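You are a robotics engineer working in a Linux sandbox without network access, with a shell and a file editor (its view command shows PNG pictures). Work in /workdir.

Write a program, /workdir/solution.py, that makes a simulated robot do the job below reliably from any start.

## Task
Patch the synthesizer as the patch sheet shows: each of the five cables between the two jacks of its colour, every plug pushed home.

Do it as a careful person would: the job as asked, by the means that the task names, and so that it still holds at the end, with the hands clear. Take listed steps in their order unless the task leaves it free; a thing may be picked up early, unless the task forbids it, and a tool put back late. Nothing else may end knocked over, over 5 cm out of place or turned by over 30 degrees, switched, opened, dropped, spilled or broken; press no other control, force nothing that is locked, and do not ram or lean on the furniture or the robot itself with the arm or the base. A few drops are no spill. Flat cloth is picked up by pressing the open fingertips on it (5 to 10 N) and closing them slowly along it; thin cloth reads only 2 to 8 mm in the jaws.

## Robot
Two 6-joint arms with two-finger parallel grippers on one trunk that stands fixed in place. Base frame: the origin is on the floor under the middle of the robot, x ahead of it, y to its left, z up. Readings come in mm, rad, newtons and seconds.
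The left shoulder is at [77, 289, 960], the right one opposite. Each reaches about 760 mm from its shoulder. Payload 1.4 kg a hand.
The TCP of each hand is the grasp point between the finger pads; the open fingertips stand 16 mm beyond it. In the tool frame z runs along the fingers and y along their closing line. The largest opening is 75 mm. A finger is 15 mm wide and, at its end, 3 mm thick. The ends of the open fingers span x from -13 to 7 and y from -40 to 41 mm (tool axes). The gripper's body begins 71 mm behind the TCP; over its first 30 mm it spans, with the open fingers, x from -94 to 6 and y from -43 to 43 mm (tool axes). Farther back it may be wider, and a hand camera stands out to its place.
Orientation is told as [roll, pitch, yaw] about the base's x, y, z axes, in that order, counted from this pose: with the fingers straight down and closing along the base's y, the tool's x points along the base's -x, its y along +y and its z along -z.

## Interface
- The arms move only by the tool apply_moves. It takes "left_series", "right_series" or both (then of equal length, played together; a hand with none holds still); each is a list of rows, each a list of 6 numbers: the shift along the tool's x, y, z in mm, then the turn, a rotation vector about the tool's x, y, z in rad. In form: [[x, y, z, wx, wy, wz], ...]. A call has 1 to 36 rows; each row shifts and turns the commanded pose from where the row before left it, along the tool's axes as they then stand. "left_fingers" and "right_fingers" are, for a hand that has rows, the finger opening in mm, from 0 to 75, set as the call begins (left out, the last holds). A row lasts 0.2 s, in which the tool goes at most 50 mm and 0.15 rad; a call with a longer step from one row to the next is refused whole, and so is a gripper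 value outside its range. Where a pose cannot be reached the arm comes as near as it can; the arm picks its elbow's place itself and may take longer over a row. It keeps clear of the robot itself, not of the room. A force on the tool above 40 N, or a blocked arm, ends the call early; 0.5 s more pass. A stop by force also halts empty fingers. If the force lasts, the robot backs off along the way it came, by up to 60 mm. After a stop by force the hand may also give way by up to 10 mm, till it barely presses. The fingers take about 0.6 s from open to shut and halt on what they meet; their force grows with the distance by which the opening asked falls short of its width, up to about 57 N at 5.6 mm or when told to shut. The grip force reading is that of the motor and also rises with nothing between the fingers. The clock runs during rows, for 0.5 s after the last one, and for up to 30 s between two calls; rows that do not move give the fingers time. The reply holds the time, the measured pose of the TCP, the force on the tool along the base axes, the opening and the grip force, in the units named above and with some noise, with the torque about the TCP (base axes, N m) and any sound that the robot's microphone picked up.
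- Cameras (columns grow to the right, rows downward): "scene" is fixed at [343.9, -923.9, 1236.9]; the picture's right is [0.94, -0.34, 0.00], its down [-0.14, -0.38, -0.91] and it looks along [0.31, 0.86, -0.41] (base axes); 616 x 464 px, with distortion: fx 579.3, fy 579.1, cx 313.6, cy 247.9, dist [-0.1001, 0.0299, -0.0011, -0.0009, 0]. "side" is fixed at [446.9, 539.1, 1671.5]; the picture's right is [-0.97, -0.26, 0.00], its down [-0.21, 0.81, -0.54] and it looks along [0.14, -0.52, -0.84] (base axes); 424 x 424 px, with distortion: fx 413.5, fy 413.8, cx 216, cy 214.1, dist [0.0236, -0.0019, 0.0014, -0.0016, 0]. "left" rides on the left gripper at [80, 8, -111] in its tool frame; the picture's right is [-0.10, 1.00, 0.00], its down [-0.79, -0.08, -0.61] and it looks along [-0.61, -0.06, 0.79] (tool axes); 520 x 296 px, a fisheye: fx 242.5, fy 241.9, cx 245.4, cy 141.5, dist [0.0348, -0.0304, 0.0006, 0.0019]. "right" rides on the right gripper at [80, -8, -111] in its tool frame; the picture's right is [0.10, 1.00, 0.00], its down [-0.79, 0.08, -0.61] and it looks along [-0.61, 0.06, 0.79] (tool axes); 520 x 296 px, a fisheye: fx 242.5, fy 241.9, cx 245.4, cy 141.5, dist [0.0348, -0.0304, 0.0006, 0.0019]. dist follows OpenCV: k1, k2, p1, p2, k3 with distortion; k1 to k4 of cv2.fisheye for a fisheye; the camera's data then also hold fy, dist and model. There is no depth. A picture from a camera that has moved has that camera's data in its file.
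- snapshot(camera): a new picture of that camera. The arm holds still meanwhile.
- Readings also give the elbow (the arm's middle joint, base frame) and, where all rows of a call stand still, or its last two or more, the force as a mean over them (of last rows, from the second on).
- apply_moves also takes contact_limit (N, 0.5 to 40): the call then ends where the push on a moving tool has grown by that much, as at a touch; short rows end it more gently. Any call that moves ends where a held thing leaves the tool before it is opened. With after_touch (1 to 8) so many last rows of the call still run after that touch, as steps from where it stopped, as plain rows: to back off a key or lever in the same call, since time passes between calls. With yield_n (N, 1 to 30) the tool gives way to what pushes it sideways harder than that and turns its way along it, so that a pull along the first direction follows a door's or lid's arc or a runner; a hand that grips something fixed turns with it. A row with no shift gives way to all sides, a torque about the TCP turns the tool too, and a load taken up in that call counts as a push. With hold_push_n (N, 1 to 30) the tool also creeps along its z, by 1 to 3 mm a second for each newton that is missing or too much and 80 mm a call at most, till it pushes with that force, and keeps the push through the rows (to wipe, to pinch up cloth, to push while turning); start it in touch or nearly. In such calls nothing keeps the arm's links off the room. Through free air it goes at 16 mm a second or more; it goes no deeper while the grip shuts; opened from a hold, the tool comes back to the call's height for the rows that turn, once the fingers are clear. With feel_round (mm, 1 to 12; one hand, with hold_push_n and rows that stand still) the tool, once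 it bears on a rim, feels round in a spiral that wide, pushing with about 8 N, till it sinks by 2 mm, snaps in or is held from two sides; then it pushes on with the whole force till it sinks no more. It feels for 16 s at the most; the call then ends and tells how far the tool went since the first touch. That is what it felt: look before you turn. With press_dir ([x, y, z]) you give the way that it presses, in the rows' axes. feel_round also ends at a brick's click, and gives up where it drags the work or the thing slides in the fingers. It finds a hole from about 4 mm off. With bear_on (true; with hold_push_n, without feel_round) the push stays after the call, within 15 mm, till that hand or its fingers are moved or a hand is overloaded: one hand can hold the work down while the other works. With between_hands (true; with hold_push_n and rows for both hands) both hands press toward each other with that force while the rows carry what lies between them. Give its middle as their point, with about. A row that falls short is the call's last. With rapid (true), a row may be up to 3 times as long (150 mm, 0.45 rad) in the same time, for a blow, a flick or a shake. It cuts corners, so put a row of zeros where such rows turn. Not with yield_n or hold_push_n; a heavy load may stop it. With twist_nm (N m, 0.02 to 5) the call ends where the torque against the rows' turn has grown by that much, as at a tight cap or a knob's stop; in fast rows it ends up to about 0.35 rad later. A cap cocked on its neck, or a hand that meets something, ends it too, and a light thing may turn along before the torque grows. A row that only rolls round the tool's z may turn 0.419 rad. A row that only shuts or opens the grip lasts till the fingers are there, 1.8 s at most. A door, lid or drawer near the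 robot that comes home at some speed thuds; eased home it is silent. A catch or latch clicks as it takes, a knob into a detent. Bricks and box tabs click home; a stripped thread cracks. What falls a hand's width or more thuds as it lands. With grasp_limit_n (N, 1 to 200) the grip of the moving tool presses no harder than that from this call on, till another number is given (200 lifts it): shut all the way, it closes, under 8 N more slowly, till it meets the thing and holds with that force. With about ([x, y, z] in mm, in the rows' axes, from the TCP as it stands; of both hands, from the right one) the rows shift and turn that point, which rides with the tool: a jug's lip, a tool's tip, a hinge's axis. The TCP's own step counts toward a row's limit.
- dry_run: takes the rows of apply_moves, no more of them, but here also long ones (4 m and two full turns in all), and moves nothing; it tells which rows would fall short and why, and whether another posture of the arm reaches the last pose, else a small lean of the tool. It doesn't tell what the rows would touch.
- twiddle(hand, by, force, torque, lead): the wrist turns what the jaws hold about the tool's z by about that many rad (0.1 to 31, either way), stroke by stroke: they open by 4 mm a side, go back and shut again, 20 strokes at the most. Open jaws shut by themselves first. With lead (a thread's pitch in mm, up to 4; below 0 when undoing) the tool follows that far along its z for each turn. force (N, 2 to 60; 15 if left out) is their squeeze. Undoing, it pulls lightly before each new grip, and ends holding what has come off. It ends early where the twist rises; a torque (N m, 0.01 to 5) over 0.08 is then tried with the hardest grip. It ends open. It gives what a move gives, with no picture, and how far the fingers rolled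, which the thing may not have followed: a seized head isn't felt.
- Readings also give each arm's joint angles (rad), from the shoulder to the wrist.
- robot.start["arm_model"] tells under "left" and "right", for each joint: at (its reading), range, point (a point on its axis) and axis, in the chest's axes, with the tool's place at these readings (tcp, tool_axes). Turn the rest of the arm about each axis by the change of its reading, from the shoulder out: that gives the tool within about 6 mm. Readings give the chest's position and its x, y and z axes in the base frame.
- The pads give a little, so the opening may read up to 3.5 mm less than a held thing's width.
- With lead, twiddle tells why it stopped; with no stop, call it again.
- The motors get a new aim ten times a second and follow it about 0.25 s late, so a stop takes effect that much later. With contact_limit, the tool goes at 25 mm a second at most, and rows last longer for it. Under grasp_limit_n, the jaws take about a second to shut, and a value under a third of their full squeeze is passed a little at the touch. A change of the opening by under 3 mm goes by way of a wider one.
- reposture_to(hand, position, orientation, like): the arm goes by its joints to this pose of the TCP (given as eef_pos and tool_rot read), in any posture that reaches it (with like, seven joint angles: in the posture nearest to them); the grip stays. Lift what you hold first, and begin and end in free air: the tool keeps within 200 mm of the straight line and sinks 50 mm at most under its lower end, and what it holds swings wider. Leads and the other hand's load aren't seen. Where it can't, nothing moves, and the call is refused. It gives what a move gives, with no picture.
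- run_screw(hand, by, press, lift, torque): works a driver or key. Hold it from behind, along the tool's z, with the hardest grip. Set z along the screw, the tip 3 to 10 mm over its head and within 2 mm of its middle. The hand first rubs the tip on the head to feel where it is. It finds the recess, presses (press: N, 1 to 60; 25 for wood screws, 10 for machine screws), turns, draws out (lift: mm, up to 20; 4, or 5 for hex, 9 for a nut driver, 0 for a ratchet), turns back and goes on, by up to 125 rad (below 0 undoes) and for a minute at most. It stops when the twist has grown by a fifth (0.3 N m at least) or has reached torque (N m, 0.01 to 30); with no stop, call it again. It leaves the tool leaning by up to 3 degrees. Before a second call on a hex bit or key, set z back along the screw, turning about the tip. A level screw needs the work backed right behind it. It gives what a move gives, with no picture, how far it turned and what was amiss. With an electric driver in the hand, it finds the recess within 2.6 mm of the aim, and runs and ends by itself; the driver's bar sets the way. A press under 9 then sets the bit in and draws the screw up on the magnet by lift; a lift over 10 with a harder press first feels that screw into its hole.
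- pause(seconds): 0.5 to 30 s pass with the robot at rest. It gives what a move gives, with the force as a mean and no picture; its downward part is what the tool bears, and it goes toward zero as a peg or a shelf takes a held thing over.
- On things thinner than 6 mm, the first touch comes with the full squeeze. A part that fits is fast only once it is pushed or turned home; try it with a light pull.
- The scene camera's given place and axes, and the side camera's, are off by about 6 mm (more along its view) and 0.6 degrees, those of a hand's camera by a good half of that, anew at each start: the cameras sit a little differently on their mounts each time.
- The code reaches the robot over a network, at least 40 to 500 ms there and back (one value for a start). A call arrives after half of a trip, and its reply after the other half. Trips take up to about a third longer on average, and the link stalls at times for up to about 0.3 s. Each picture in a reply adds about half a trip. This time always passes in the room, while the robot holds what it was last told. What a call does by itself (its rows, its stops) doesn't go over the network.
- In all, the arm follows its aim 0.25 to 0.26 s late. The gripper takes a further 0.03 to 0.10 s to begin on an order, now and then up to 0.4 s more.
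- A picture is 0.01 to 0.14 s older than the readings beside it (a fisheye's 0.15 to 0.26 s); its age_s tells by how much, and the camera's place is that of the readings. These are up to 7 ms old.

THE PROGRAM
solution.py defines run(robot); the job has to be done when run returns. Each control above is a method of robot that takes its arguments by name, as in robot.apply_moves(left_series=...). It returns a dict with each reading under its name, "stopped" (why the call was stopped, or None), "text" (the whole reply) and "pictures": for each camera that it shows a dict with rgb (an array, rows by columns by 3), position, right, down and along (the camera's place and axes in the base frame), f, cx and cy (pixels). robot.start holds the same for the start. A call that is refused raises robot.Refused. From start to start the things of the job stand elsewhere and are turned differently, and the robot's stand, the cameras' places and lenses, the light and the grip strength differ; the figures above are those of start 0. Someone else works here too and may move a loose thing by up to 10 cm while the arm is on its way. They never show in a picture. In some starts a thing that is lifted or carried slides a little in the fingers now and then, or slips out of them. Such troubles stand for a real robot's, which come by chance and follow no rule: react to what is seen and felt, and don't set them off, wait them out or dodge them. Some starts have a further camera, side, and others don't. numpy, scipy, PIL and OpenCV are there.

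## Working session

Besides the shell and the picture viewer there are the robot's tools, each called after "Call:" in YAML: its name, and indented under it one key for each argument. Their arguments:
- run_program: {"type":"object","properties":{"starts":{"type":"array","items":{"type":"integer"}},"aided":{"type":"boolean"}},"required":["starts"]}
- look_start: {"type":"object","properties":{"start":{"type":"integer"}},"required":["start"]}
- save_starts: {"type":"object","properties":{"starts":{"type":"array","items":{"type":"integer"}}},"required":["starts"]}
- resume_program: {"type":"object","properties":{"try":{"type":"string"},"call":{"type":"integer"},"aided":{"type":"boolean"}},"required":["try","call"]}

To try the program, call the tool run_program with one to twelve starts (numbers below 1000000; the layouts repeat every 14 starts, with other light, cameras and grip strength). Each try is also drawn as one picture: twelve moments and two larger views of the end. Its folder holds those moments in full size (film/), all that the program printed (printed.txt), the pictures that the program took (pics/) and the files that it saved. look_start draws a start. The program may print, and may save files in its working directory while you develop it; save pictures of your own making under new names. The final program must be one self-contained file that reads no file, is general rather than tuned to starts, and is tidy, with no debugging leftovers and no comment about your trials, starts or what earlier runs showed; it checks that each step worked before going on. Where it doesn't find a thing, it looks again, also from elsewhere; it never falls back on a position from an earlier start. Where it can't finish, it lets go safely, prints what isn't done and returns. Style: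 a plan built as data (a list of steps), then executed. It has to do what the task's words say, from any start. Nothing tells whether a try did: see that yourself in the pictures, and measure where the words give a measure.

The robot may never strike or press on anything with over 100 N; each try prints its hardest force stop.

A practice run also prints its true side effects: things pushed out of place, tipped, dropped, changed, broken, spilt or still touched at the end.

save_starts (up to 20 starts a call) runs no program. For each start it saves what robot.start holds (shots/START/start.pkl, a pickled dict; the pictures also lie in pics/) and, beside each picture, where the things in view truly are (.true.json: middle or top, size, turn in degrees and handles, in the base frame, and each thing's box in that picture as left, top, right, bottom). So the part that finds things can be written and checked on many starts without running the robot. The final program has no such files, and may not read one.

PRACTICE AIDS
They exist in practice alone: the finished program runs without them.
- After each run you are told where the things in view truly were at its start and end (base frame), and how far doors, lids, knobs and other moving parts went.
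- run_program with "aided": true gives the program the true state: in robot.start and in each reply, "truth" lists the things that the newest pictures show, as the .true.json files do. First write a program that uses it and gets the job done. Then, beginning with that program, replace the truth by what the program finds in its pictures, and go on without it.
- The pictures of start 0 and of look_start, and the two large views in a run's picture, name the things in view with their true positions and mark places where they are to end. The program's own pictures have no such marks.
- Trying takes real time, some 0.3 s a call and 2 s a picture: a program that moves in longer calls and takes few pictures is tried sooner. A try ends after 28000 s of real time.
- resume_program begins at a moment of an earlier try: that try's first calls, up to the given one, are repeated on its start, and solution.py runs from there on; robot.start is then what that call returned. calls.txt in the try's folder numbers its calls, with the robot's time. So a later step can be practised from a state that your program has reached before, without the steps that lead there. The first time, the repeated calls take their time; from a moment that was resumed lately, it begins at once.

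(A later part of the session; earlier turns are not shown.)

```bash
cd /workdir; cat src/f_plan.py
```

```text
# ---------------------------------------------------------------- grasps
# A plug's pose has its origin at the pin's tip and its z axis toward the cable. In a grasp its y axis is the
# closing line, and lean is the angle from the pin to the fingers (above 0 with the camera on the pin's side).

FINGERS_FROM = 24.  # from the pin's tip to where the fingers begin
STEEP = rad(60)
SEATING_LEANS = range(45, 81, 5)
NARROW, WIDE = 20., 28.
HANGING_LEG = 225.  # how far the pins hang below the middle of their cable
CABLE_DROP, CABLE_BEND = 321., 68.  # a cable that hangs from a plug: its straight part with the other plug, and its bend
DIRECT_REACH = 570.  # from a shoulder, seen from above: no direct grasp is possible beyond
LANE = 70.  # how far apart the plugs of a cable are laid
FREE = np.array([[-100., -600.], [250., 600.]])  # the part of the table on which things may be laid (panel frame)

# How a plug may be let go (degrees): the rise of its cable's end, and the hand's roll about it.
LAY_POSTURES = [(0, 0), (-20, 0), (20, 0), (0, -20), (0, 20), (-35, 0), *itertools.product((30, 60), (0, -30, 30, -60, 60, -90, 90))]

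Seat = namedtuple("Seat", "cost turn mouth")
Haul = namedtuple("Haul", "path lay other cost", defaults=[0])  # the path lays a hanging plug as other; then comes the held one


def cheapest(options, judge, most):
    """The least cost and its result, or None, for options that come with rising costs; judge gives an added cost and a result."""
    least, best = np.inf, None
    for cost, option in itertools.islice(options, most):
        if cost + 1 > least:
            break
        extra, result = judge(option) or (np.inf, None)
        if cost + extra < least:
            least, best = cost + extra, result
    log(f"    cheapest {least:.1f}")  # DEV
    return least, best


@functools.cache
def layings():
    """All places and headings in which a plug might be laid, from above in the panel frame."""
    x, y, turn = np.array(list(itertools.product(range(-83, 240, 20), range(-576, 577, 24), rad(range(-180, 180, 15))))).T
    return np.c_[x, y], np.c_[np.cos(turn), np.sin(turn)]


def footing(middles, backs):
    """What it costs to lay plugs so, for the edges near them; and which of them lie on the panel."""
    body = middles + np.array([-12, 12])[:, None, None] * backs
    case, mat, free = (box_distance(body, box) for box in (CASE[:, :2], MAT[:, :2], FREE))
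    on_panel = ((case < -12) & (body[..., 0] < KNOBS[0, 0] - 12)).all(0)
    beside = ((case > 24) & (abs(mat) > 19) & (free < 0)).all(0)
    cost = 60 / np.maximum(case.min(0) - 20, 1) + 20 / np.maximum(-free.max(0), 1)
    return np.where(on_panel, 0, np.where(beside, cost, np.inf)), on_panel


def nearness(course, others):
    """For courses of points (points by courses by 2), how near each comes to any of the others."""
    if not len(others):
        return np.full(course.shape[1], 999.)
    return KDTree(others).query(course)[0].min(0)


def plug_pose(tip, back, roll=0.):
    """With no roll, the y axis is level and the x axis points down."""
    across = unit(np.cross(UP, back)) if abs(back[2]) < .999 else np.array([0., 1., 0.])
    across = rot(np.asarray(back) * roll) @ across
    return Pose(tip, np.array([np.cross(across, back), across, back]).T)


@functools.lru_cache(maxsize=1000)
def in_hand(lean, bite=PLUG_RADIUS):
    """A plug's pose in the tool frame when the fingertips reach past its axis by bite."""
    axes, side = rot([0, np.pi + lean, 0]), np.sign(lean)
    corners = finger_corners(1, 0)[0] @ axes
    return Pose(axes @ [side * ((side * corners[:, 0]).max() - bite), 0, corners[:, 2].min() - FINGERS_FROM], axes)


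def lean_of(held):
    return np.arctan2(-held.R[0, 2], -held.R[2, 2])


def fingertips(opening):
    return np.concatenate([finger_corners(side, opening)[0] for side in (-1, 1)])


def tips_at(point, axes):
    """The tool's pose with these axes that has the lowest part of the shut fingertips at this point."""
    tips = fingertips(0) @ axes.T
    return Pose(point - tips[tips[:, 2] < tips[:, 2].min() + .5].mean(0), axes)


class Touch:
    """A pose of a hand with its fingertips on the ground, or height above it."""

    def __init__(self, bench, arm, tool, opening, cost=0., height=0., away=UP):
        self.bench, self.arm, self.tool, self.opening = bench, arm, tool, opening
        self.cost, self.height, self.away = cost, height, away

    def hover(self, height=40.):
        """A pose to come from and to go back to, pitched as little as the wrist allows; or None."""
        outward = heading(azimuth(self.tool.p - SHOULDER[self.arm.hand]))
        for pitch, way in itertools.product(rad([0, 6, 12, 18]), (-self.tool.R[:, 2], self.away, UP)):
            pose = Pose(self.tool.p + height * way, rot(pitch * np.cross(outward, UP)) @ self.tool.R)
            if (way[2] > .3 and self.bench.can_take(self.arm, pose, self.opening)
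                    and min(self.bench.clearance(self.arm, pose, self.opening)) > 3):
                return pose
        return None


class Grasp(Touch):
    """A way for an arm to take a plug where it lies; the closing jaws turn the plug by skew.

    Where the plug is off the ground the fingers go deeper, by spare at most; the lower finger keeps nearer to it.
    """

    def __init__(self, bench, arm, plug, lean, roll=0., skew=0., spare=0.):
        self.plug, self.lean, self.roll, self.skew, self.spare, self.direct = plug, lean, roll, skew, spare, False
        self.point, back = plug.at(FINGERS_FROM + 5), rot([0, 0, skew]) @ plug.back
        pose = plug_pose(self.point - (FINGERS_FROM + 5) * back, back, roll + np.pi * (lean < 0))
        tool = pose @ in_hand(lean).inv()
        height = (tool @ fingertips(2 * PLUG_RADIUS))[:, 2].min() - min(bench.ground(self.point), plug.lowest())
        self.bite = PLUG_RADIUS + min(height, 0) / max(abs(pose.R[2, 0]), .3)
        self.deeper = min(max(height, 0) / max(-tool.R[2, 2], .3), spare)
        self.held = in_hand(lean, round(self.bite, 1)).shifted([0, 0, -self.deeper])
        tool = (pose @ self.held.inv()).shifted(tool.R[:, 1] * np.clip(6 * tool.R[2, 1], -3, 3))
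        super().__init__(bench, arm, tool, WIDE, 0., height + self.deeper * tool.R[2, 2], -np.sign(lean) * pose.R[:, 0])

    def again(self, plug):
        """The same grasp for a plug that lies a little differently."""
        grasp = Grasp(self.bench, self.arm, plug, self.lean, self.roll, self.skew, self.spare)
        grasp.opening, grasp.direct = self.opening, self.direct
        return grasp


class Planner(Sight):
    """Chooses how to take, lay down and put in plugs."""

    def room_for(self, touch, spare=3.):
        """The hand's least clearance at this touch; below 0 if the arm cannot take it."""
        arm = touch.arm
        if not self.can_take(arm, touch.tool, touch.opening, spare):
            return -1
        on_case = self.ground(touch.tool @ [0, 0, 16]) > self.mat
        tips, rest = self.clearance(arm, touch.tool.shifted(10.5 * on_case * UP), touch.opening)
        room = min(3 * tips - 6, rest - 5)
        return room if room < 0 or touch.hover() else -1

    # -- seating

    def seat_for(self, arm, held, jack, turns=rad(np.arange(-82.5, 83, 7.5)), slants=(0,)):
        """The plug's best pose at the jack's mouth for this hold, with its cost; or None."""
        place, front, seats = self.panel @ jack_place(jack), azimuth(self.panel.R[:, 0]), []
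        for slant, turn in itertools.product(slants, turns):
            mouth = Pose(place, rot([0, 0, front + turn]) @ rot([0, slant, 0]))
            home, entered, high = (mouth.shifted(h * UP) @ held.inv() for h in (HOME, ENTERED, 40))
            if self.can_take(arm, home, NARROW, 10, .1) and self.can_take(arm, high, NARROW, 5, .05):
                tips, rest = self.clearance(arm, entered, NARROW)
                if tips > 1.5 and rest > 1:
                    cost = abs(turn) + .7 * abs(arm.joints(home)[4]) + 8 / min(rest + 4, 25) + 5 / min(tips, 9)
                    seats.append(Seat(cost + 30 * abs(slant), turn, mouth))
        return min(seats, key=lambda seat: seat.cost, default=None)

    def seating_costs(self, jack):
        """What it costs to put a plug into this jack, for each hand and lean (degrees) that can."""
        seats = {(hand, lean): self.seat_for(arm, in_hand(rad(lean)), jack)
                 for hand, arm in self.arms.items() for lean in SEATING_LEANS}
        return {key: seat.cost + 2 * abs(rad(key[1]) - STEEP) + 2.5 * (key[1] > 75) for key, seat in seats.items() if seat}

    # -- taking a plug

    def choose_grasp(self, plug, seating, clutter, hands=HANDS):
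        """The best way to take a plug, or None. A direct grasp can go into the jack as it is."""
        flat, options, best = max(1 - 1.5 * abs(plug.back[2]), 0), [], None
        rolls = range(-45, 46, 5) if flat > .5 else range(-180, 180, 15)
        leans = [*SEATING_LEANS, *range(90, 141, 10), *range(-40, -141, -10)]
        for hand, lean, roll, skew in itertools.product(hands, leans, rolls, range(-36, 37, 12)):
            if norm(plug.middle - SHOULDER[hand]) < 800:
                anew = 6 + abs(abs(lean) - 80) / 60 + 3 * (lean < 0) + 3 * all(key[0] != hand for key in seating)
                cost = seating.get((hand, lean), anew) + abs(roll) * flat / 40 + abs(skew) / 15
                options.append((cost, hand, lean, roll, skew))
        for cost, hand, lean, roll, skew in sorted(options):
            if best and cost > best.cost:
                break
            arm, deepest = self.arms[hand], None
            for spare, (opening, extra) in itertools.product((7, 2, -2), ((WIDE, 0), (NARROW, 1.5))):
                grasp = Grasp(self, arm, plug, rad(lean), rad(roll), rad(skew), spare)
                grasp.opening, deepest = opening + abs(skew) / 6, deepest or grasp
                bite = grasp.bite + min(spare, 0)
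                grasp.direct = (hand, lean) in seating and bite > 3.5
                grasp.cost = cost + .7 * (PLUG_RADIUS - bite) + 4 * ((hand, lean) in seating and not grasp.direct)
                grasp.cost += extra + (deepest.deeper - grasp.deeper) / 6
                if grasp is deepest and (best and grasp.cost > best.cost or not self.can_take(arm, grasp.tool, opening)):
                    break
                room = self.room_for(grasp) if bite > .8 and not (best and grasp.cost > best.cost) else -1
                if room >= 0:
                    in_the_way = min(inside_hand(grasp.tool.inv() @ clutter, grasp.opening, 2.5).sum(), 30)
                    stretch = max(14 - inverse(hand, grasp.tool)[1], 0)
                    in_loops = max(-5 - self.off_loops(arm, grasp.tool, grasp.opening), 0)
                    grasp.cost += in_the_way / 6 + 12 / (min(room, 20) + 3) - .5 + stretch / 8 + in_loops / 15
                    best = grasp if best is None or grasp.cost < best.cost else best
        if best:  # DEV
            log(f"grasp {best.arm.hand} lean {np.degrees(best.lean):.0f} roll {np.degrees(best.roll):.0f} skew {np.degrees(best.skew):.0f} bite {best.bite:.1f} direct {best.direct} cost {best.cost:.1f} room {self.room_for(best):.1f} open {best.opening} deeper {best.deeper:.1f} clutter {inside_hand(best.tool.inv() @ clutter, best.opening, 2.5).sum()}/{len(clutter)}")  # DEV
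        return best

    # -- laying a plug down

    def from_above(self, points):
        return (self.panel.inv() @ points)[..., :2]

    def laid(self, costs, middles, backs):
        """Plugs that lie so, each with its cost, the cheapest first."""
        for i in np.argsort(costs)[:np.isfinite(costs).sum()]:
            point = self.panel @ [*middles[i], 0]
            yield costs[i], Plug([*point[:2], self.ground(point) + PLUG_RADIUS], self.panel.R @ [*backs[i], 0])

    def stages(self, plug, goal, others, anchor, cage):
        """Places to lay this plug on its way to the goal, clear of the others; anchor is where its other end is seated.

        A plug that is let go swings toward its cable; one that stays between the fingers of the arm cage does not.
        """
        middles, backs = layings()
        start, goal, tail = self.from_above([plug.middle, goal, plug.at(190) if anchor is None else anchor])
        costs, on_panel = footing(middles, backs)
        shoulders = self.from_above([SHOULDER[hand] for hand in ([cage.hand] if cage else HANDS)])
        costs[cdist(middles, shoulders).min(1) > DIRECT_REACH] = np.inf
        on_nut = nearness(middles + np.array([-10, 0, 10])[:, None, None] * backs, JACK_PLACES[:, :2]) < 17
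        costs += np.where(on_panel & on_nut, np.inf, on_panel * (1 if cage else 4))
        costs += norm(middles - start) / 150 + norm(middles - goal) / 200
        costs += (.7 if cage else 1.5) * np.arccos(np.clip((unit(tail - middles) * backs).sum(1), -1, 1))
        span = norm(middles + 64 * backs - tail)
        if anchor is None:
            costs += np.maximum(span - 200, 0) / 50
        else:
            costs += np.where(span > 235, np.inf, abs(span - 175) / (120 if cage else 40))
        for jack in self.seated:
            if norm(jack_place(jack)[:2] - tail) > 1:
                costs += 3 * box_crossed(loop_box(jack)[:, :2], start, middles)
        course = middles + np.array([-20, 20, 70])[:, None, None] * backs
        costs += np.maximum(65 - nearness(course, self.from_above(others)), 0) / 10
        return self.laid(costs, middles, backs)

    def direct_take(self, plug, seating, skews):
        """The cost and the grasp with which a plug that lies so, give or take these skews, goes straight into its jack."""
        for (hand, lean), cost in sorted(seating.items(), key=lambda item: item[1]):
            if norm((plug.middle - SHOULDER[hand])[:2]) < DIRECT_REACH:
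                takes = (Grasp(self, self.arms[hand], plug, rad(lean), 0, skew) for skew in skews)
                if all(self.room_for(take) > 4 and self.off_loops(take.arm, take.tool, WIDE) > -5 for take in takes):
                    return cost - min(seating.values()), Grasp(self, self.arms[hand], plug, rad(lean))
        return None

    def lay_as(self, arm, lean, plug, postures):
        """The cost and the grasp in which a plug that is held with this lean is laid so, flat if that can be."""
        for rise, roll in rad(postures):
            lift = max(MIDDLE * np.sin(rise) + PIN_RADIUS, (MIDDLE - PLUG_LENGTH) * np.sin(rise) + 3, PLUG_RADIUS) - PLUG_RADIUS
            lay = Grasp(self, arm, Plug(plug.middle + lift * UP, plug.back + np.tan(rise) * UP), lean, roll)
            if self.room_for(lay) > 12 and self.off_loops(arm, lay.tool, WIDE) > -5:
                return 2 * abs(rise) + 2 * abs(roll), lay
        return None

    def choose_lay(self, arm, lean, seating, stages):
        """The cost and the grasp (or None) in which to lay down a plug that is held with this lean, for a direct grasp."""
        def judge(plug):
            take = self.direct_take(plug, seating, (0,))
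            lay = take and self.lay_as(arm, lean, plug, LAY_POSTURES)
            if not lay:
                return None
            tolerant = self.direct_take(plug, seating, (0, -.25, .25))
            return lay[0] + (tolerant[0] if tolerant else take[0] + 3), lay[1]

        cost, lay = cheapest(stages, judge, 1500)
        if lay: log("stage", told(self, lay), f"cost {cost:.1f}")  # DEV
        return cost, lay

    def choose_turn(self, arm, lean, seating, stages):
        """The cost of a lay, and with it (or None) the direct grasp to which the hand can turn there round the plug."""
        own = {key: cost for key, cost in seating.items() if key[0] == arm.hand}

        def judge(plug):
            take = self.direct_take(plug, own, (0,))
            lay = take and self.lay_as(arm, lean, plug, [(0, 0), (-20, 0), (20, 0), (-35, 0), (-48, 0)])
            return lay and (take[0] + lay[0], (lay[1], take[1]))

        cost, turn = cheapest(stages, judge, 1500)
        if turn: log("turn", told(self, turn[0]), f"to {np.degrees(turn[1].lean):.0f} cost {cost:.1f}")  # DEV
        return cost, turn

    # -- laying a whole cable out

    def lanes(self, goal, others, staying, panel_is_free):
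        """Places to lay a cable out in a U, as a plug midway between its two; its way to the goal should miss what is staying."""
        middles, backs = layings()
        aside, goal = LANE / 2 * backs @ [[0, 1], [-1, 0]], self.from_above(goal)
        (costs, on_panel), (more, also) = (footing(middles + side * aside, backs) for side in (-1, 1))
        course = np.array([middles + ahead * backs + side * aside for ahead in (-24, 20, 60, 100, 140, 170) for side in (-1, 1)])
        from_case, room = box_distance(course, CASE[:, :2]), nearness(course, self.from_above(others))
        clear = np.where(on_panel & also, panel_is_free & (from_case.max(0) < 0) & (course[..., 0].max(0) < KNOBS[0, 0]),
                         (from_case.min(0) > 15) & (box_distance(course, FREE).max(0) < 0)
                         & (abs(middles[:, 1]) > CASE[1, 1] + LANE))
        costs += more + norm(middles - goal) / 100 + 8 * on_panel + np.maximum(70 - room, 0) / 15
        costs += 10 * (nearness(np.linspace(middles, np.tile(goal, (len(middles), 1)), 20), self.from_above(staying)) < 25)
        return self.laid(np.where(clear & (room > 35), costs, np.inf), middles, backs)

    def lane_plugs(self, lane, seating):
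        """The two plugs of a lane and what it will cost to take them; or None."""
        plugs, total = [], 0
        for side in (-1, 1):
            point = lane.middle + side * LANE / 2 * np.cross(UP, lane.back)
            plug = Plug([*point[:2], self.ground(point) + PLUG_RADIUS], lane.back)
            take = self.direct_take(plug, seating, (0, -.2, .2))
            others = (Grasp(self, arm, plug, rad(lean)) for arm in self.arms.values() for lean in (90, 105, 120))
            if not take and not any(self.room_for(grasp, 15) > 12 for grasp in others):
                return None
            plugs.append(plug)
            total += min(take[0] / 2, 1.5) if take else 2
        return total, plugs

    def hemmed_in(self, plug):
        """Whether a plug lies on the synthesizer, or before or behind it."""
        return abs(self.from_above(plug.middle)[1]) < CASE[1, 1] + 20

    def lies_behind(self, plug):
        return self.hemmed_in(plug) and self.from_above(plug.middle)[0] > CASE[1, 0]

    def hang_over(self, arm, held, like, points):
        """Poses, turned little from this one, in which the pin at the far end of the held plug's cable hangs at these points."""
        outward = heading(azimuth(points[0] - SHOULDER[arm.hand]))
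        for pitch, yaw in sorted(itertools.product((0, .2, .4, .6, .8, 1, -.3), (0, -.3, .3, -.6, .6)), key=norm):
            axes = rot(pitch * np.cross(outward, UP)) @ rot(yaw * UP) @ like.R
            back = axes @ held.R[:, 2]
            half = np.arccos(-back[2]) / 2
            fall = CABLE_BEND * (np.sin(half) * unit(back * [1, 1, 0]) - np.cos(half) * UP) - CABLE_DROP * UP
            poses = [Pose(point - fall - axes @ (held @ [0, 0, PLUG_LENGTH]), axes) for point in points]
            if all(self.can_take(arm, pose, 12, 6, .06) for pose in poses):
                return poses
        return None

    def choose_haul(self, arm, held, seating, lanes):
        """How to lay out a cable that hangs from its held plug; or None."""
        def judge(lane):
            cost, plugs = self.lane_plugs(lane, seating) or (0, [])
            for plug, other in itertools.permutations(plugs, 2):
                lay = self.lay_as(arm, lean_of(held), plug, LAY_POSTURES)
                points = [other.tip + ahead * lane.back + rise * UP
                          for ahead, rise in ((0, 90), (0, 25), (0, -10), (35, -45), (85, -95), (135, -145))]
                path = lay and self.hang_over(arm, held, lay[1].tool, points)
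                if path:
                    return cost + lay[0], Haul(path, lay[1], other)
            return None

        cost, haul = cheapest(lanes, judge, 1500)
        if haul: log("haul", told(self, haul.lay), "other", self.from_above(haul.other.middle), f"cost {cost:.1f}")  # DEV
        return haul and haul._replace(cost=cost)

    # -- taking a cable

    def pinch_at(self, arm, point, tangent):
        """The best way to close the fingertips on a cable on the mat, or None."""
        point, best = np.r_[point[:2], self.mat], None
        for turn in rad(np.arange(-60, 61, 7.5)):
            yaw = azimuth(point - SHOULDER[arm.hand]) + turn
            skew = np.arcsin(abs(np.cross(heading(yaw), tangent)[2]))
            for tilt in rad(np.arange(12, 57, 4)) if skew < rad(42) else ():
                touch = Touch(self, arm, tips_at(point, tool_axes(yaw, tilt)), WIDE)
                room = self.room_for(touch, 6)
                if room >= 3:
                    touch.cost = 2 * skew + tilt + 12 / (min(room, 20) + 3)
                    best = touch if best is None or touch.cost < best.cost else best
                    break
        return best

    def choose_pinch(self, points, tangents, off_middle):
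        """The best way to take a cable near its middle, or None."""
        pinches = []
        for i, arm in itertools.product(np.flatnonzero(off_middle < 22), self.arms.values()):
            pinch = self.pinch_at(arm, points[i], tangents[i])
            if pinch:
                pinch.cost += off_middle[i] / 10
                pinches.append(pinch)
        best = min(pinches, key=lambda pinch: pinch.cost, default=None)
        if best:  # DEV
            log(f"pinch {best.arm.hand} at {self.panel.inv() @ best.tool @ [6, 0, 16]} tilt {np.degrees(np.arccos(-best.tool.R[2, 2])):.0f} yaw {np.degrees(azimuth(best.tool.R[:, 2])):.0f} cost {best.cost:.1f} room {self.room_for(best):.0f}")  # DEV
        return best

    def choose_drag(self, points, off_middle):
        """Touches along which a fingertip, set down inside the bend of a cable, draws it nearer; or None."""
        options = []
        for i, arm, turn, length in itertools.product(np.flatnonzero(off_middle < 40), self.arms.values(),
                                                      rad(np.arange(-75, 76, 15)), (70, 100, 130)):
            shoulder, inward = SHOULDER[arm.hand], points[norm(points - points[i]) < 50].mean(0) - points[i]
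            way = heading(azimuth(shoulder - points[i]) + turn)
            start, end = (np.r_[(points[i] + ahead * way)[:2], self.mat] for ahead in (-14, length))
            room = box_distance(self.panel.inv() @ np.linspace(start, end, 6), CASE).min()
            if (norm(points - start).min() > 11 and unit(inward) @ way < -.3 and room > 45
                    and box_distance((self.panel.inv() @ end)[:2], MAT[:, :2]) < -30 and norm(start - shoulder) < 755):
                cost = off_middle[i] / 15 + norm(start - shoulder) / 30 + norm(end - shoulder) / 20 + 150 / room + length / 60
                options.append((cost, arm, start, end))
        for _, arm, start, end in sorted(options, key=lambda option: option[0])[:120]:
            outward = azimuth(start - SHOULDER[arm.hand])
            ways = itertools.product(rad([0, -15, 15]), rad(range(15, 66, 5)), rad(range(-80, 81, 20)))
            hooks = (tool_axes(outward + turn, tilt) @ rot([0, 0, roll])
                     for turn, tilt, roll in sorted(ways, key=lambda way: abs(way[0]) + way[1] + abs(way[2])))
            hooks = (axes for axes in hooks if self.room_for(Touch(self, arm, tips_at(start, axes), 0), 4) >= 0)
            for axes, upright in itertools.product(itertools.islice(hooks, 8), (.3, 0, .5)):
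                path = [Touch(self, arm, tips_at(start + share * (end - start),
                                                 rot(share * upright * np.cross(UP, heading(outward))) @ axes), 0)
                        for share in np.linspace(0, 1, 16)]
                if all(self.room_for(touch) >= 0 for touch in path):
                    log(f"drag {arm.hand} from {self.panel.inv() @ start} to {self.panel.inv() @ end} tilt {np.degrees(np.arccos(-axes[2, 2])):.0f} roll {np.degrees(np.arcsin(axes[2, 1])):.0f} upright {upright}")  # DEV
                    return path
        return None

    def choose_lane(self, pinch, seating, lanes):
        """The plugs of a cable that hangs from this pinch as they will lie, and poses that lay it out; or None."""
        arm, tilt = pinch.arm, np.arccos(-pinch.tool.R[2, 2])

        def judge(lane):
            cost, plugs = self.lane_plugs(lane, seating) or (0, [])
            first = lane.tip - PLUG_RADIUS * UP
            for turn, more in itertools.product(rad([90, -90, 75, -75, 60, -60, 45, -45]), (0, .2, .4)) if plugs else ():
                outward = heading(azimuth(first - SHOULDER[arm.hand]))
                axes = rot(more * np.cross(outward, UP)) @ tool_axes(azimuth(lane.back) + turn, tilt)
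                path = [tips_at(first + ahead * lane.back + (HANGING_LEG - ahead) * UP, axes) for ahead in range(-20, 190, 25)]
                path.append(path[-1].shifted(20 * lane.back - 8 * UP))
                if (all(self.can_take(arm, pose, WIDE) and min(self.clearance(arm, pose, WIDE)) > 12 for pose in path[::-1])
                        and Touch(self, arm, path[-1], WIDE).hover()):
                    return cost + 3 * abs(np.cos(turn)) + 2 * more, (plugs, path)
            return None

        _, lane = cheapest(lanes, judge, 1500)
        if lane: log("lane", [self.from_above(p.middle) for p in lane[0]], f"heading {np.degrees(azimuth(lane[0][0].back @ self.panel.R)):.0f} yaw {np.degrees(azimuth(lane[1][0].R[:, 2])):.0f}")  # DEV
        return lane
```

```bash
cd /workdir; cat src/c_arm.py src/z_run.py dev/exp8.py
```

```text
# ---------------------------------------------------------------- arms

# What is unknown about an arm: six joint offsets, the camera's seat (six numbers), the sag of three joints,
# and a shift of the whole arm.
ARM_SPREAD = np.r_[rad([.4, .4, .3, 3.2, 3.2, 3.2]), [3.] * 3, [rad(.35)] * 3, [rad(.35)] * 3, [2.5] * 3]
ZEROED_AT = np.array([0, .4, 1.5, np.pi - 1.9, 0, 0])  # the posture in which the offsets do not shift the tool
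PLAY = np.diag([.6] * 3 + [rad(.2)] * 3) ** 2
STIFFNESS = 1000 * np.array([250., 400., 250., 14., 17., 17.])  # of the joints, in N mm a rad
STILL = [0.] * 6


def tool_reading(reply, hand):
    turn = Rotation.from_euler("xyz", reply[hand + "_tool_rot"]).as_matrix()
    return Pose(reply[hand + "_eef_pos"], turn @ DOWN_POSE)


def sagged(q, errors):
    """The true joint angles behind the read ones."""
    lean = np.sin(np.cumsum(q[1:4]))
    load = np.array([lean @ [1, .7, .3], lean @ [0, .7, .3], lean[2]])
    return q + errors[:6] + np.r_[0, errors[12:15] * load, 0, 0]


def arm_shift(errors):
    wrist = np.r_[0, 0, 0, errors[3:6]]
    return forward("left", ZEROED_AT)[0].p - forward("left", ZEROED_AT + wrist)[0].p + errors[15:]


def between(a, b, step=35., turn=0.11):
    """Poses from a (left out) straight to b."""
    d = b.minus(a)
    n = max(1, int(np.ceil(max(norm(d[:3]) / step, norm(d[3:]) / turn))))
    return [a.nudged(d * (i + 1) / n) for i in range(n)]


class Ear:
    """Keeps the time, and counts the plugs that are home by their sounds: a snap in, a pop out."""

    def __init__(self):
        self.snaps, self.home, self.time = 0, 0, 0.

    def listen(self, reply):
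        self.time = reply.get("t") or self.time
        for line in reply["text"].splitlines():
            if line.startswith("heard"):
                self.snaps += line.count("snap")
                self.home += line.count("snap") - line.count("pop")
        return reply


class Arm:
    """One arm, moved in true poses: its joint errors are learnt from where its camera sees the panel."""

    def __init__(self, robot, hand, ear, make_way):
        self.robot, self.hand, self.ear, self.make_way = robot, hand, ear, make_way
        self.sightings = []
        self.believe(np.zeros(len(ARM_SPREAD)))
        self.read(robot.start)
        self.lens = View(hand, robot.start["pictures"][hand])
        self.mount = self.reading.inv() @ self.lens.given
        self.reset_command()

    def believe(self, errors):
        self.errors, self.shift = errors, arm_shift(errors)

    def read(self, reply):
        hand = self.hand
        self.angles = j = [float(angle) for angle in reply[hand + "_joint angles"]]
        mirror = -1 if hand == "left" else 1
        self.q = np.array([mirror * j[0], j[1], j[3], j[4], mirror * (np.pi / 2 - j[5]), mirror * j[6]])
        self.reading = tool_reading(reply, hand)
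        self.force = np.array(reply[hand + "_ft_force"], float)
        self.opening = reply[hand + "_gripper_width"]

    def reset_command(self):
        """Make the place where the hand is its command, from which the next rows count."""
        self.command = self.reading
        turn = Rotation.from_matrix(self.reading.R @ DOWN_POSE.T).as_euler("xyz")
        with contextlib.suppress(self.robot.Refused):
            self.read(self.ear.listen(self.robot.reposture_to(
                hand=self.hand, position=self.reading.p.tolist(), orientation=turn.tolist(), like=self.angles)))

    def true_pose(self, q, reading, errors, shift):
        return (forward(self.hand, sagged(q, errors))[0] @ forward(self.hand, q)[0].inv() @ reading).shifted(shift)

    @property
    def pose(self):
        return self.true_pose(self.q, self.reading, self.errors, self.shift)

    @property
    def aim(self):
        """The true pose that the present command stands for."""
        return self.true_pose(self.q, self.command, self.errors, self.shift)

    @property
    def camera(self):
        """The camera's pose in the tool frame."""
        return self.mount.nudged(self.errors[6:12])

    def joints(self, pose, spare=3., margin=0.03):
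        """The joint readings that put the tool at this true pose; None where it is out of reach."""
        model, left_over = inverse(self.hand, pose.shifted(-self.shift))
        if model is None or left_over < spare:
            return None
        real, left_over = inverse(self.hand, pose)
        if left_over < spare or not within_range(real, margin):
            return None
        q = 2 * model - sagged(model, self.errors)
        q += model - sagged(q, self.errors)
        return q if within_range(q, margin) and q[2] > 0.24 + 3 * margin else None

    def misfit(self, errors, drift=Pose()):
        """How far the pictures disagree with these errors, in units of their uncertainty, if the panel drifts so."""
        camera, shift = self.mount.nudged(errors[6:12]), arm_shift(errors)
        return np.concatenate([errors / ARM_SPREAD] + [
            weight @ ((drift @ panel).inv() @ self.true_pose(q, reading, errors, shift) @ camera).minus(seen)
            for q, reading, panel, seen, weight in self.sightings])

    def add_sighting(self, panel, seen, info):
        """Learn from a picture that was taken from the pose seen in the panel frame."""
        weight = np.linalg.cholesky(np.linalg.inv(np.linalg.inv(info + 1e-4 * np.eye(6)) + PLAY)).T
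        self.sightings = self.sightings[:6] + self.sightings[6:][-14:] + [[self.q, self.reading, panel, seen, weight]]
        self.believe(ARM_SPREAD * least_squares(lambda z: self.misfit(z * ARM_SPREAD), self.errors / ARM_SPREAD,
                                                loss="soft_l1", f_scale=2, max_nfev=4).x)

    def rows(self, commands):
        """The rows that lead from the present command through these."""
        return [[float(v) for v in np.r_[(b.p - a.p) @ a.R, rotvec(a.R.T @ b.R)]]
                for a, b in zip([self.command] + commands, commands)]

    def commands(self, poses):
        """The commands, a row apart, that take the tool through these true poses."""
        commands = [self.command]
        for pose in poses:
            q = self.joints(pose, -3, -.02)
            if q is None:
                raise Trouble(f"the {self.hand} arm cannot reach its way")
            commands += between(commands[-1], forward(self.hand, q)[0], 48, 0.145)
        return commands[1:]

    def objection(self, poses):
        """What the robot itself has against this way; empty if nothing."""
        commands = self.commands(poses)
        rows = self.rows(commands[::-1 - len(commands) // 36][::-1])
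        try:
            text = self.ear.listen(self.robot.dry_run(**{self.hand + "_series": rows}))["text"]
        except self.robot.Refused:
            return ""
        return text if "fall short" in text else ""

    def play(self, poses, fingers=None, rest=1, **options):
        """Go through these true poses, a row each, and stand still for some more."""
        if poses:
            self.make_way(self, poses)
        commands = self.commands(poses)
        rows = self.rows(commands) + [STILL] * rest
        options.update({} if fingers is None else {self.hand + "_fingers": float(fingers)})
        for first in range(0, len(rows), 36):
            try:
                reply = self.robot.apply_moves(**{self.hand + "_series": rows[first:first + 36]}, **options)
            except self.robot.Refused as refusal:
                self.reset_command()
                raise Trouble(f"a move was refused: {refusal}")
            self.read(self.ear.listen(reply))
            log(f"  {self.hand} t={reply['t']} rows={len(rows)} at={self.pose.p} err={self.reading.p - ([self.command] + commands)[-1].p} F={self.force} w={self.opening} {options} g={reply[self.hand + '_grip_force']} {reply['stopped'] or ''}")  # DEV
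            if reply["stopped"] or "out of reach" in reply["text"]:
                self.reset_command()
                raise Trouble(f"the {self.hand} arm was stopped: {reply['stopped'] or 'out of reach'}")
        self.command = commands[-1] if commands else self.command

    def follow(self, poses, step, **options):
        """Go through these poses in steps of at most this length."""
        self.play([pose for a, b in zip([self.aim] + poses, poses) for pose in between(a, b, step)], **options)

    def line(self, target, step=35., **options):
        self.follow([target], step, **options)

    def grip(self, opening):
        self.play([], fingers=opening, rest=5)

    def approach(self, target, way, tolerance, trim=0.):
        """Come to a pose, always along the same way, till it is met. Gives the shift that the command needs."""
        for _ in range(3):
            lead_in = between(self.aim, target.shifted(trim + 12 * way), 15)
            self.play(lead_in + [target.shifted(trim + d * way) for d in (8, 5, 2, 0)], rest=2)
            error = target.p - self.pose.p
            trim = trim + .8 * error
            if norm(error - way * (error @ way)) < tolerance:
                break
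        return trim

    def pressing(self, pose, point, force):
        """The pose to command so that the soft joints, at this pose, press a point of the tool straight down."""
        q = inverse(self.hand, pose)[0]
        if q is None:
            raise Trouble(f"the {self.hand} arm cannot reach its way")
        heights = [(forward(self.hand, q + d)[0] @ point)[2] for d in np.vstack([np.zeros(6), 1e-4 * np.eye(6)])]
        bend = -force * (np.array(heights[1:]) - heights[0]) / 1e-4 / STIFFNESS
        poses = (forward(self.hand, q + share * bend)[0] for share in (1, .7, .4))
        return next((bent for bent in poses if self.joints(bent, 0, 0) is not None), pose)


# ---------------------------------------------------------------- the plan

Step = namedtuple("Step", "text action colour jack")
MOST_TRIES, MOST_TO_BRING_OUT = 26, 8  # for each cable
MOST_TIME = 3300.  # seconds


def prepare(bench):
    """Find the synthesizer, calibrate both arms on it, see where the cables lie and read the sheet."""
    first_views = [bench.picture(name) for name in bench.fixed]
    bench.find_panel(first_views)
    for view in first_views:
        bench.balance(view)
    for arm in bench.arms.values():
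        bench.calibrate(arm)
    bench.settle_frames()
    bench.patch = bench.read_sheet(first_views + bench.survey())
    bench.behind = {colour for colour in bench.patch if all(map(bench.lies_behind, bench.lying[colour]))}
    bench.order = cable_order(bench)


def loose_side(bench, colour):
    """How far to the left of the panel's middle a cable's loose plugs lie."""
    return np.mean([bench.from_above(plug.middle)[1] for plug in bench.lying[colour]] or [0])


def cable_order(bench):
    """The cables on the side that those from behind will span, the inner one first; then those; then the rest."""
    side = np.sign(sum(jack_place(jack)[1] for colour in bench.behind for jack in bench.patch[colour]) or 1)
    beside = sorted(set(bench.patch) - bench.behind, key=lambda colour: abs(loose_side(bench, colour)))
    first = [colour for colour in beside if side * loose_side(bench, colour) > 0]
    return list(dict.fromkeys(first + sorted(bench.behind) + beside))


def make_plan(bench):
    """The steps that are left.

    Cables are brought out from behind the synthesizer while the panel is bare. Then it goes cable by cable, the
    nearer jack first; but an IN jack waits for the OUT jack that it would bar. A look at all plugs comes last.
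    """
    wanted, plan = {}, []
    for colour in bench.order:
        side = np.sign(loose_side(bench, colour))
        for jack in sorted(bench.patch[colour], key=lambda jack: -side * jack_place(jack)[1]):
            if jack not in bench.home:
                wanted[jack] = colour
        if colour in bench.behind:
            outer = max(bench.patch[colour], key=lambda jack: abs(jack_place(jack)[1]))
            plan.append(Step(f"the {colour} cable out from behind the synthesizer", bench.bring_out, colour, outer))
    while wanted:
        jack = next(jack for jack in wanted if jack[0] == "OUT" or ("OUT", jack[1]) not in wanted)
        colour = wanted.pop(jack)
        plan.append(Step(f"a {colour} plug into {jack[0]} jack {jack[1] + 1}", bench.plug_in, colour, jack))
    if plan or not bench.checked:
        plan.append(Step("a look at all plugs", bench.check_all, None, None))
    return plan


def postpone(bench, colour):
    """Let the next unfinished cable go first."""
    order = bench.order
    later = [other for other in order[order.index(colour) + 1:] if not bench.home.issuperset(bench.patch[other])]
    if later:
        order.remove(colour)
        order.insert(order.index(later[0]) + 1, colour)


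def attempt(bench, step):
    """Try a step once, and clear up if it fails. Tells whether it is done."""
    try:
        return step.action(step.colour, step.jack)
    except (Trouble, ArithmeticError, LookupError, ValueError, TypeError, AttributeError) as trouble:
        log("TROUBLE", trouble, "" if isinstance(trouble, Trouble) else __import__("traceback").format_exc())  # DEV
        print(f"{step.text}: {trouble}")
        bench.recover(step.colour, step.jack)
        bench.setbacks[step.colour] += 1
        if step.action == bench.plug_in and (isinstance(trouble, Blocked) or bench.setbacks[step.colour] % 5 == 0):
            postpone(bench, step.colour)
        return False


def carry_out(bench, plan, tries):
    """Do the steps in turn, till one is not done or undoes an earlier one."""
    for step in plan:
        checkpoint(bench, tries)  # DEV
        log("=========", step.text)  # DEV
        done = attempt(bench, step)
        tries[step.colour] += 1
        if tries[step.colour] >= MOST_TO_BRING_OUT:
            bench.behind.discard(step.colour)
        if tries[step.colour] >= MOST_TRIES and step.colour in bench.order and not done:
            bench.order.remove(step.colour)
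        if not bench.review() or not done:
            return


def work(bench, tries):
    while bench.ear.time < MOST_TIME and (plan := make_plan(bench)):
        carry_out(bench, plan, tries)


def run(robot):
    bench = Patcher(robot)
    try:
        prepare(bench)
        work(bench, Counter())
    except Trouble as trouble:
        print(trouble)
    if bench.panel:
        bench.free_hands()
    left = [f"a {colour} plug into {row} jack {column + 1}" for colour, jacks in bench.patch.items()
            for row, column in jacks if (row, column) not in bench.home]
    print("Not done: " + "; ".join(left or ["the whole patch"]) if left or not bench.patch else "All plugs are home.")

def pivot(b,lay,take,colour,limit,press):
    arm=lay.arm
    b.travel(arm,lay.hover(),load=b.held.p)
    check_hand(b,arm,colour,b.held)
    trim=b.set_down(lay,1)
    arm.play([],rest=4,grasp_limit_n=limit)
    leans=np.linspace(lay.lean+np.arcsin(lay.plug.back[2]),take.lean,8)
    tools=[arm.pressing(Grasp(b,arm,take.plug,lean).tool.shifted(trim-2*UP),[0,0,16],press) for lean in leans]
    arm.follow(tools[:1],4,rest=2)
    check_hand(b,arm,colour,in_hand(leans[0]))
    arm.follow(tools[1:],8,rest=2)
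    check_hand(b,arm,colour,take.held)
    arm.play([],rest=4,grasp_limit_n=200)
    b.held=take.held;b.trail=[take.hover()]
    arm.line(take.hover(),step=15,rest=2)
    log('RESULT',limit,press,np.degrees(lay.lean),np.degrees(take.lean))
    check_hand(b,arm,colour,take.held)
def run(robot):
    b,order,tries=restore(robot,'/workdir/runs/020_start54/ck_60.pkl')
    for colour,jack,limit,press in (('green',('OUT',4),2,2),('blue',('IN',4),4,3),('green',('OUT',4),1,2),('blue',('IN',4),2,4),('green',('OUT',4),6,4),('blue',('IN',4),1,3)):
        log('=========',colour,limit,press)
        try:
            views,seating=b.locate(colour),b.seating_costs(jack)
            plug=max(b.lying[colour],key=lambda p:norm(p.middle-SHOULDER['right']))
            grasp=b.choose_grasp(plug,{},b.clutter(views,plug),['right'])
            cost,turn=b.choose_turn(grasp.arm,grasp.lean,seating,b.stages_for(colour,jack,plug,grasp.arm))
            b.take(grasp,colour)
            pivot(b,*turn,colour,limit,press)
            arm=grasp.arm
            far=(Plug(b.panel@[x,y,-45.5],b.panel.R@heading(rad(h))) for x in (-50,-30) for y in (-300,-280,-330) for h in (0,-30,-60))
            lay=next(filter(None,(b.lay_as(arm,lean_of(b.held),p,LAY_POSTURES) for p in far)))[1]
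            b.lay(lay,colour)
        except (Trouble,TypeError,AttributeError,StopIteration) as t:
            log('TROUBLE',repr(t));b.free_hands()
```

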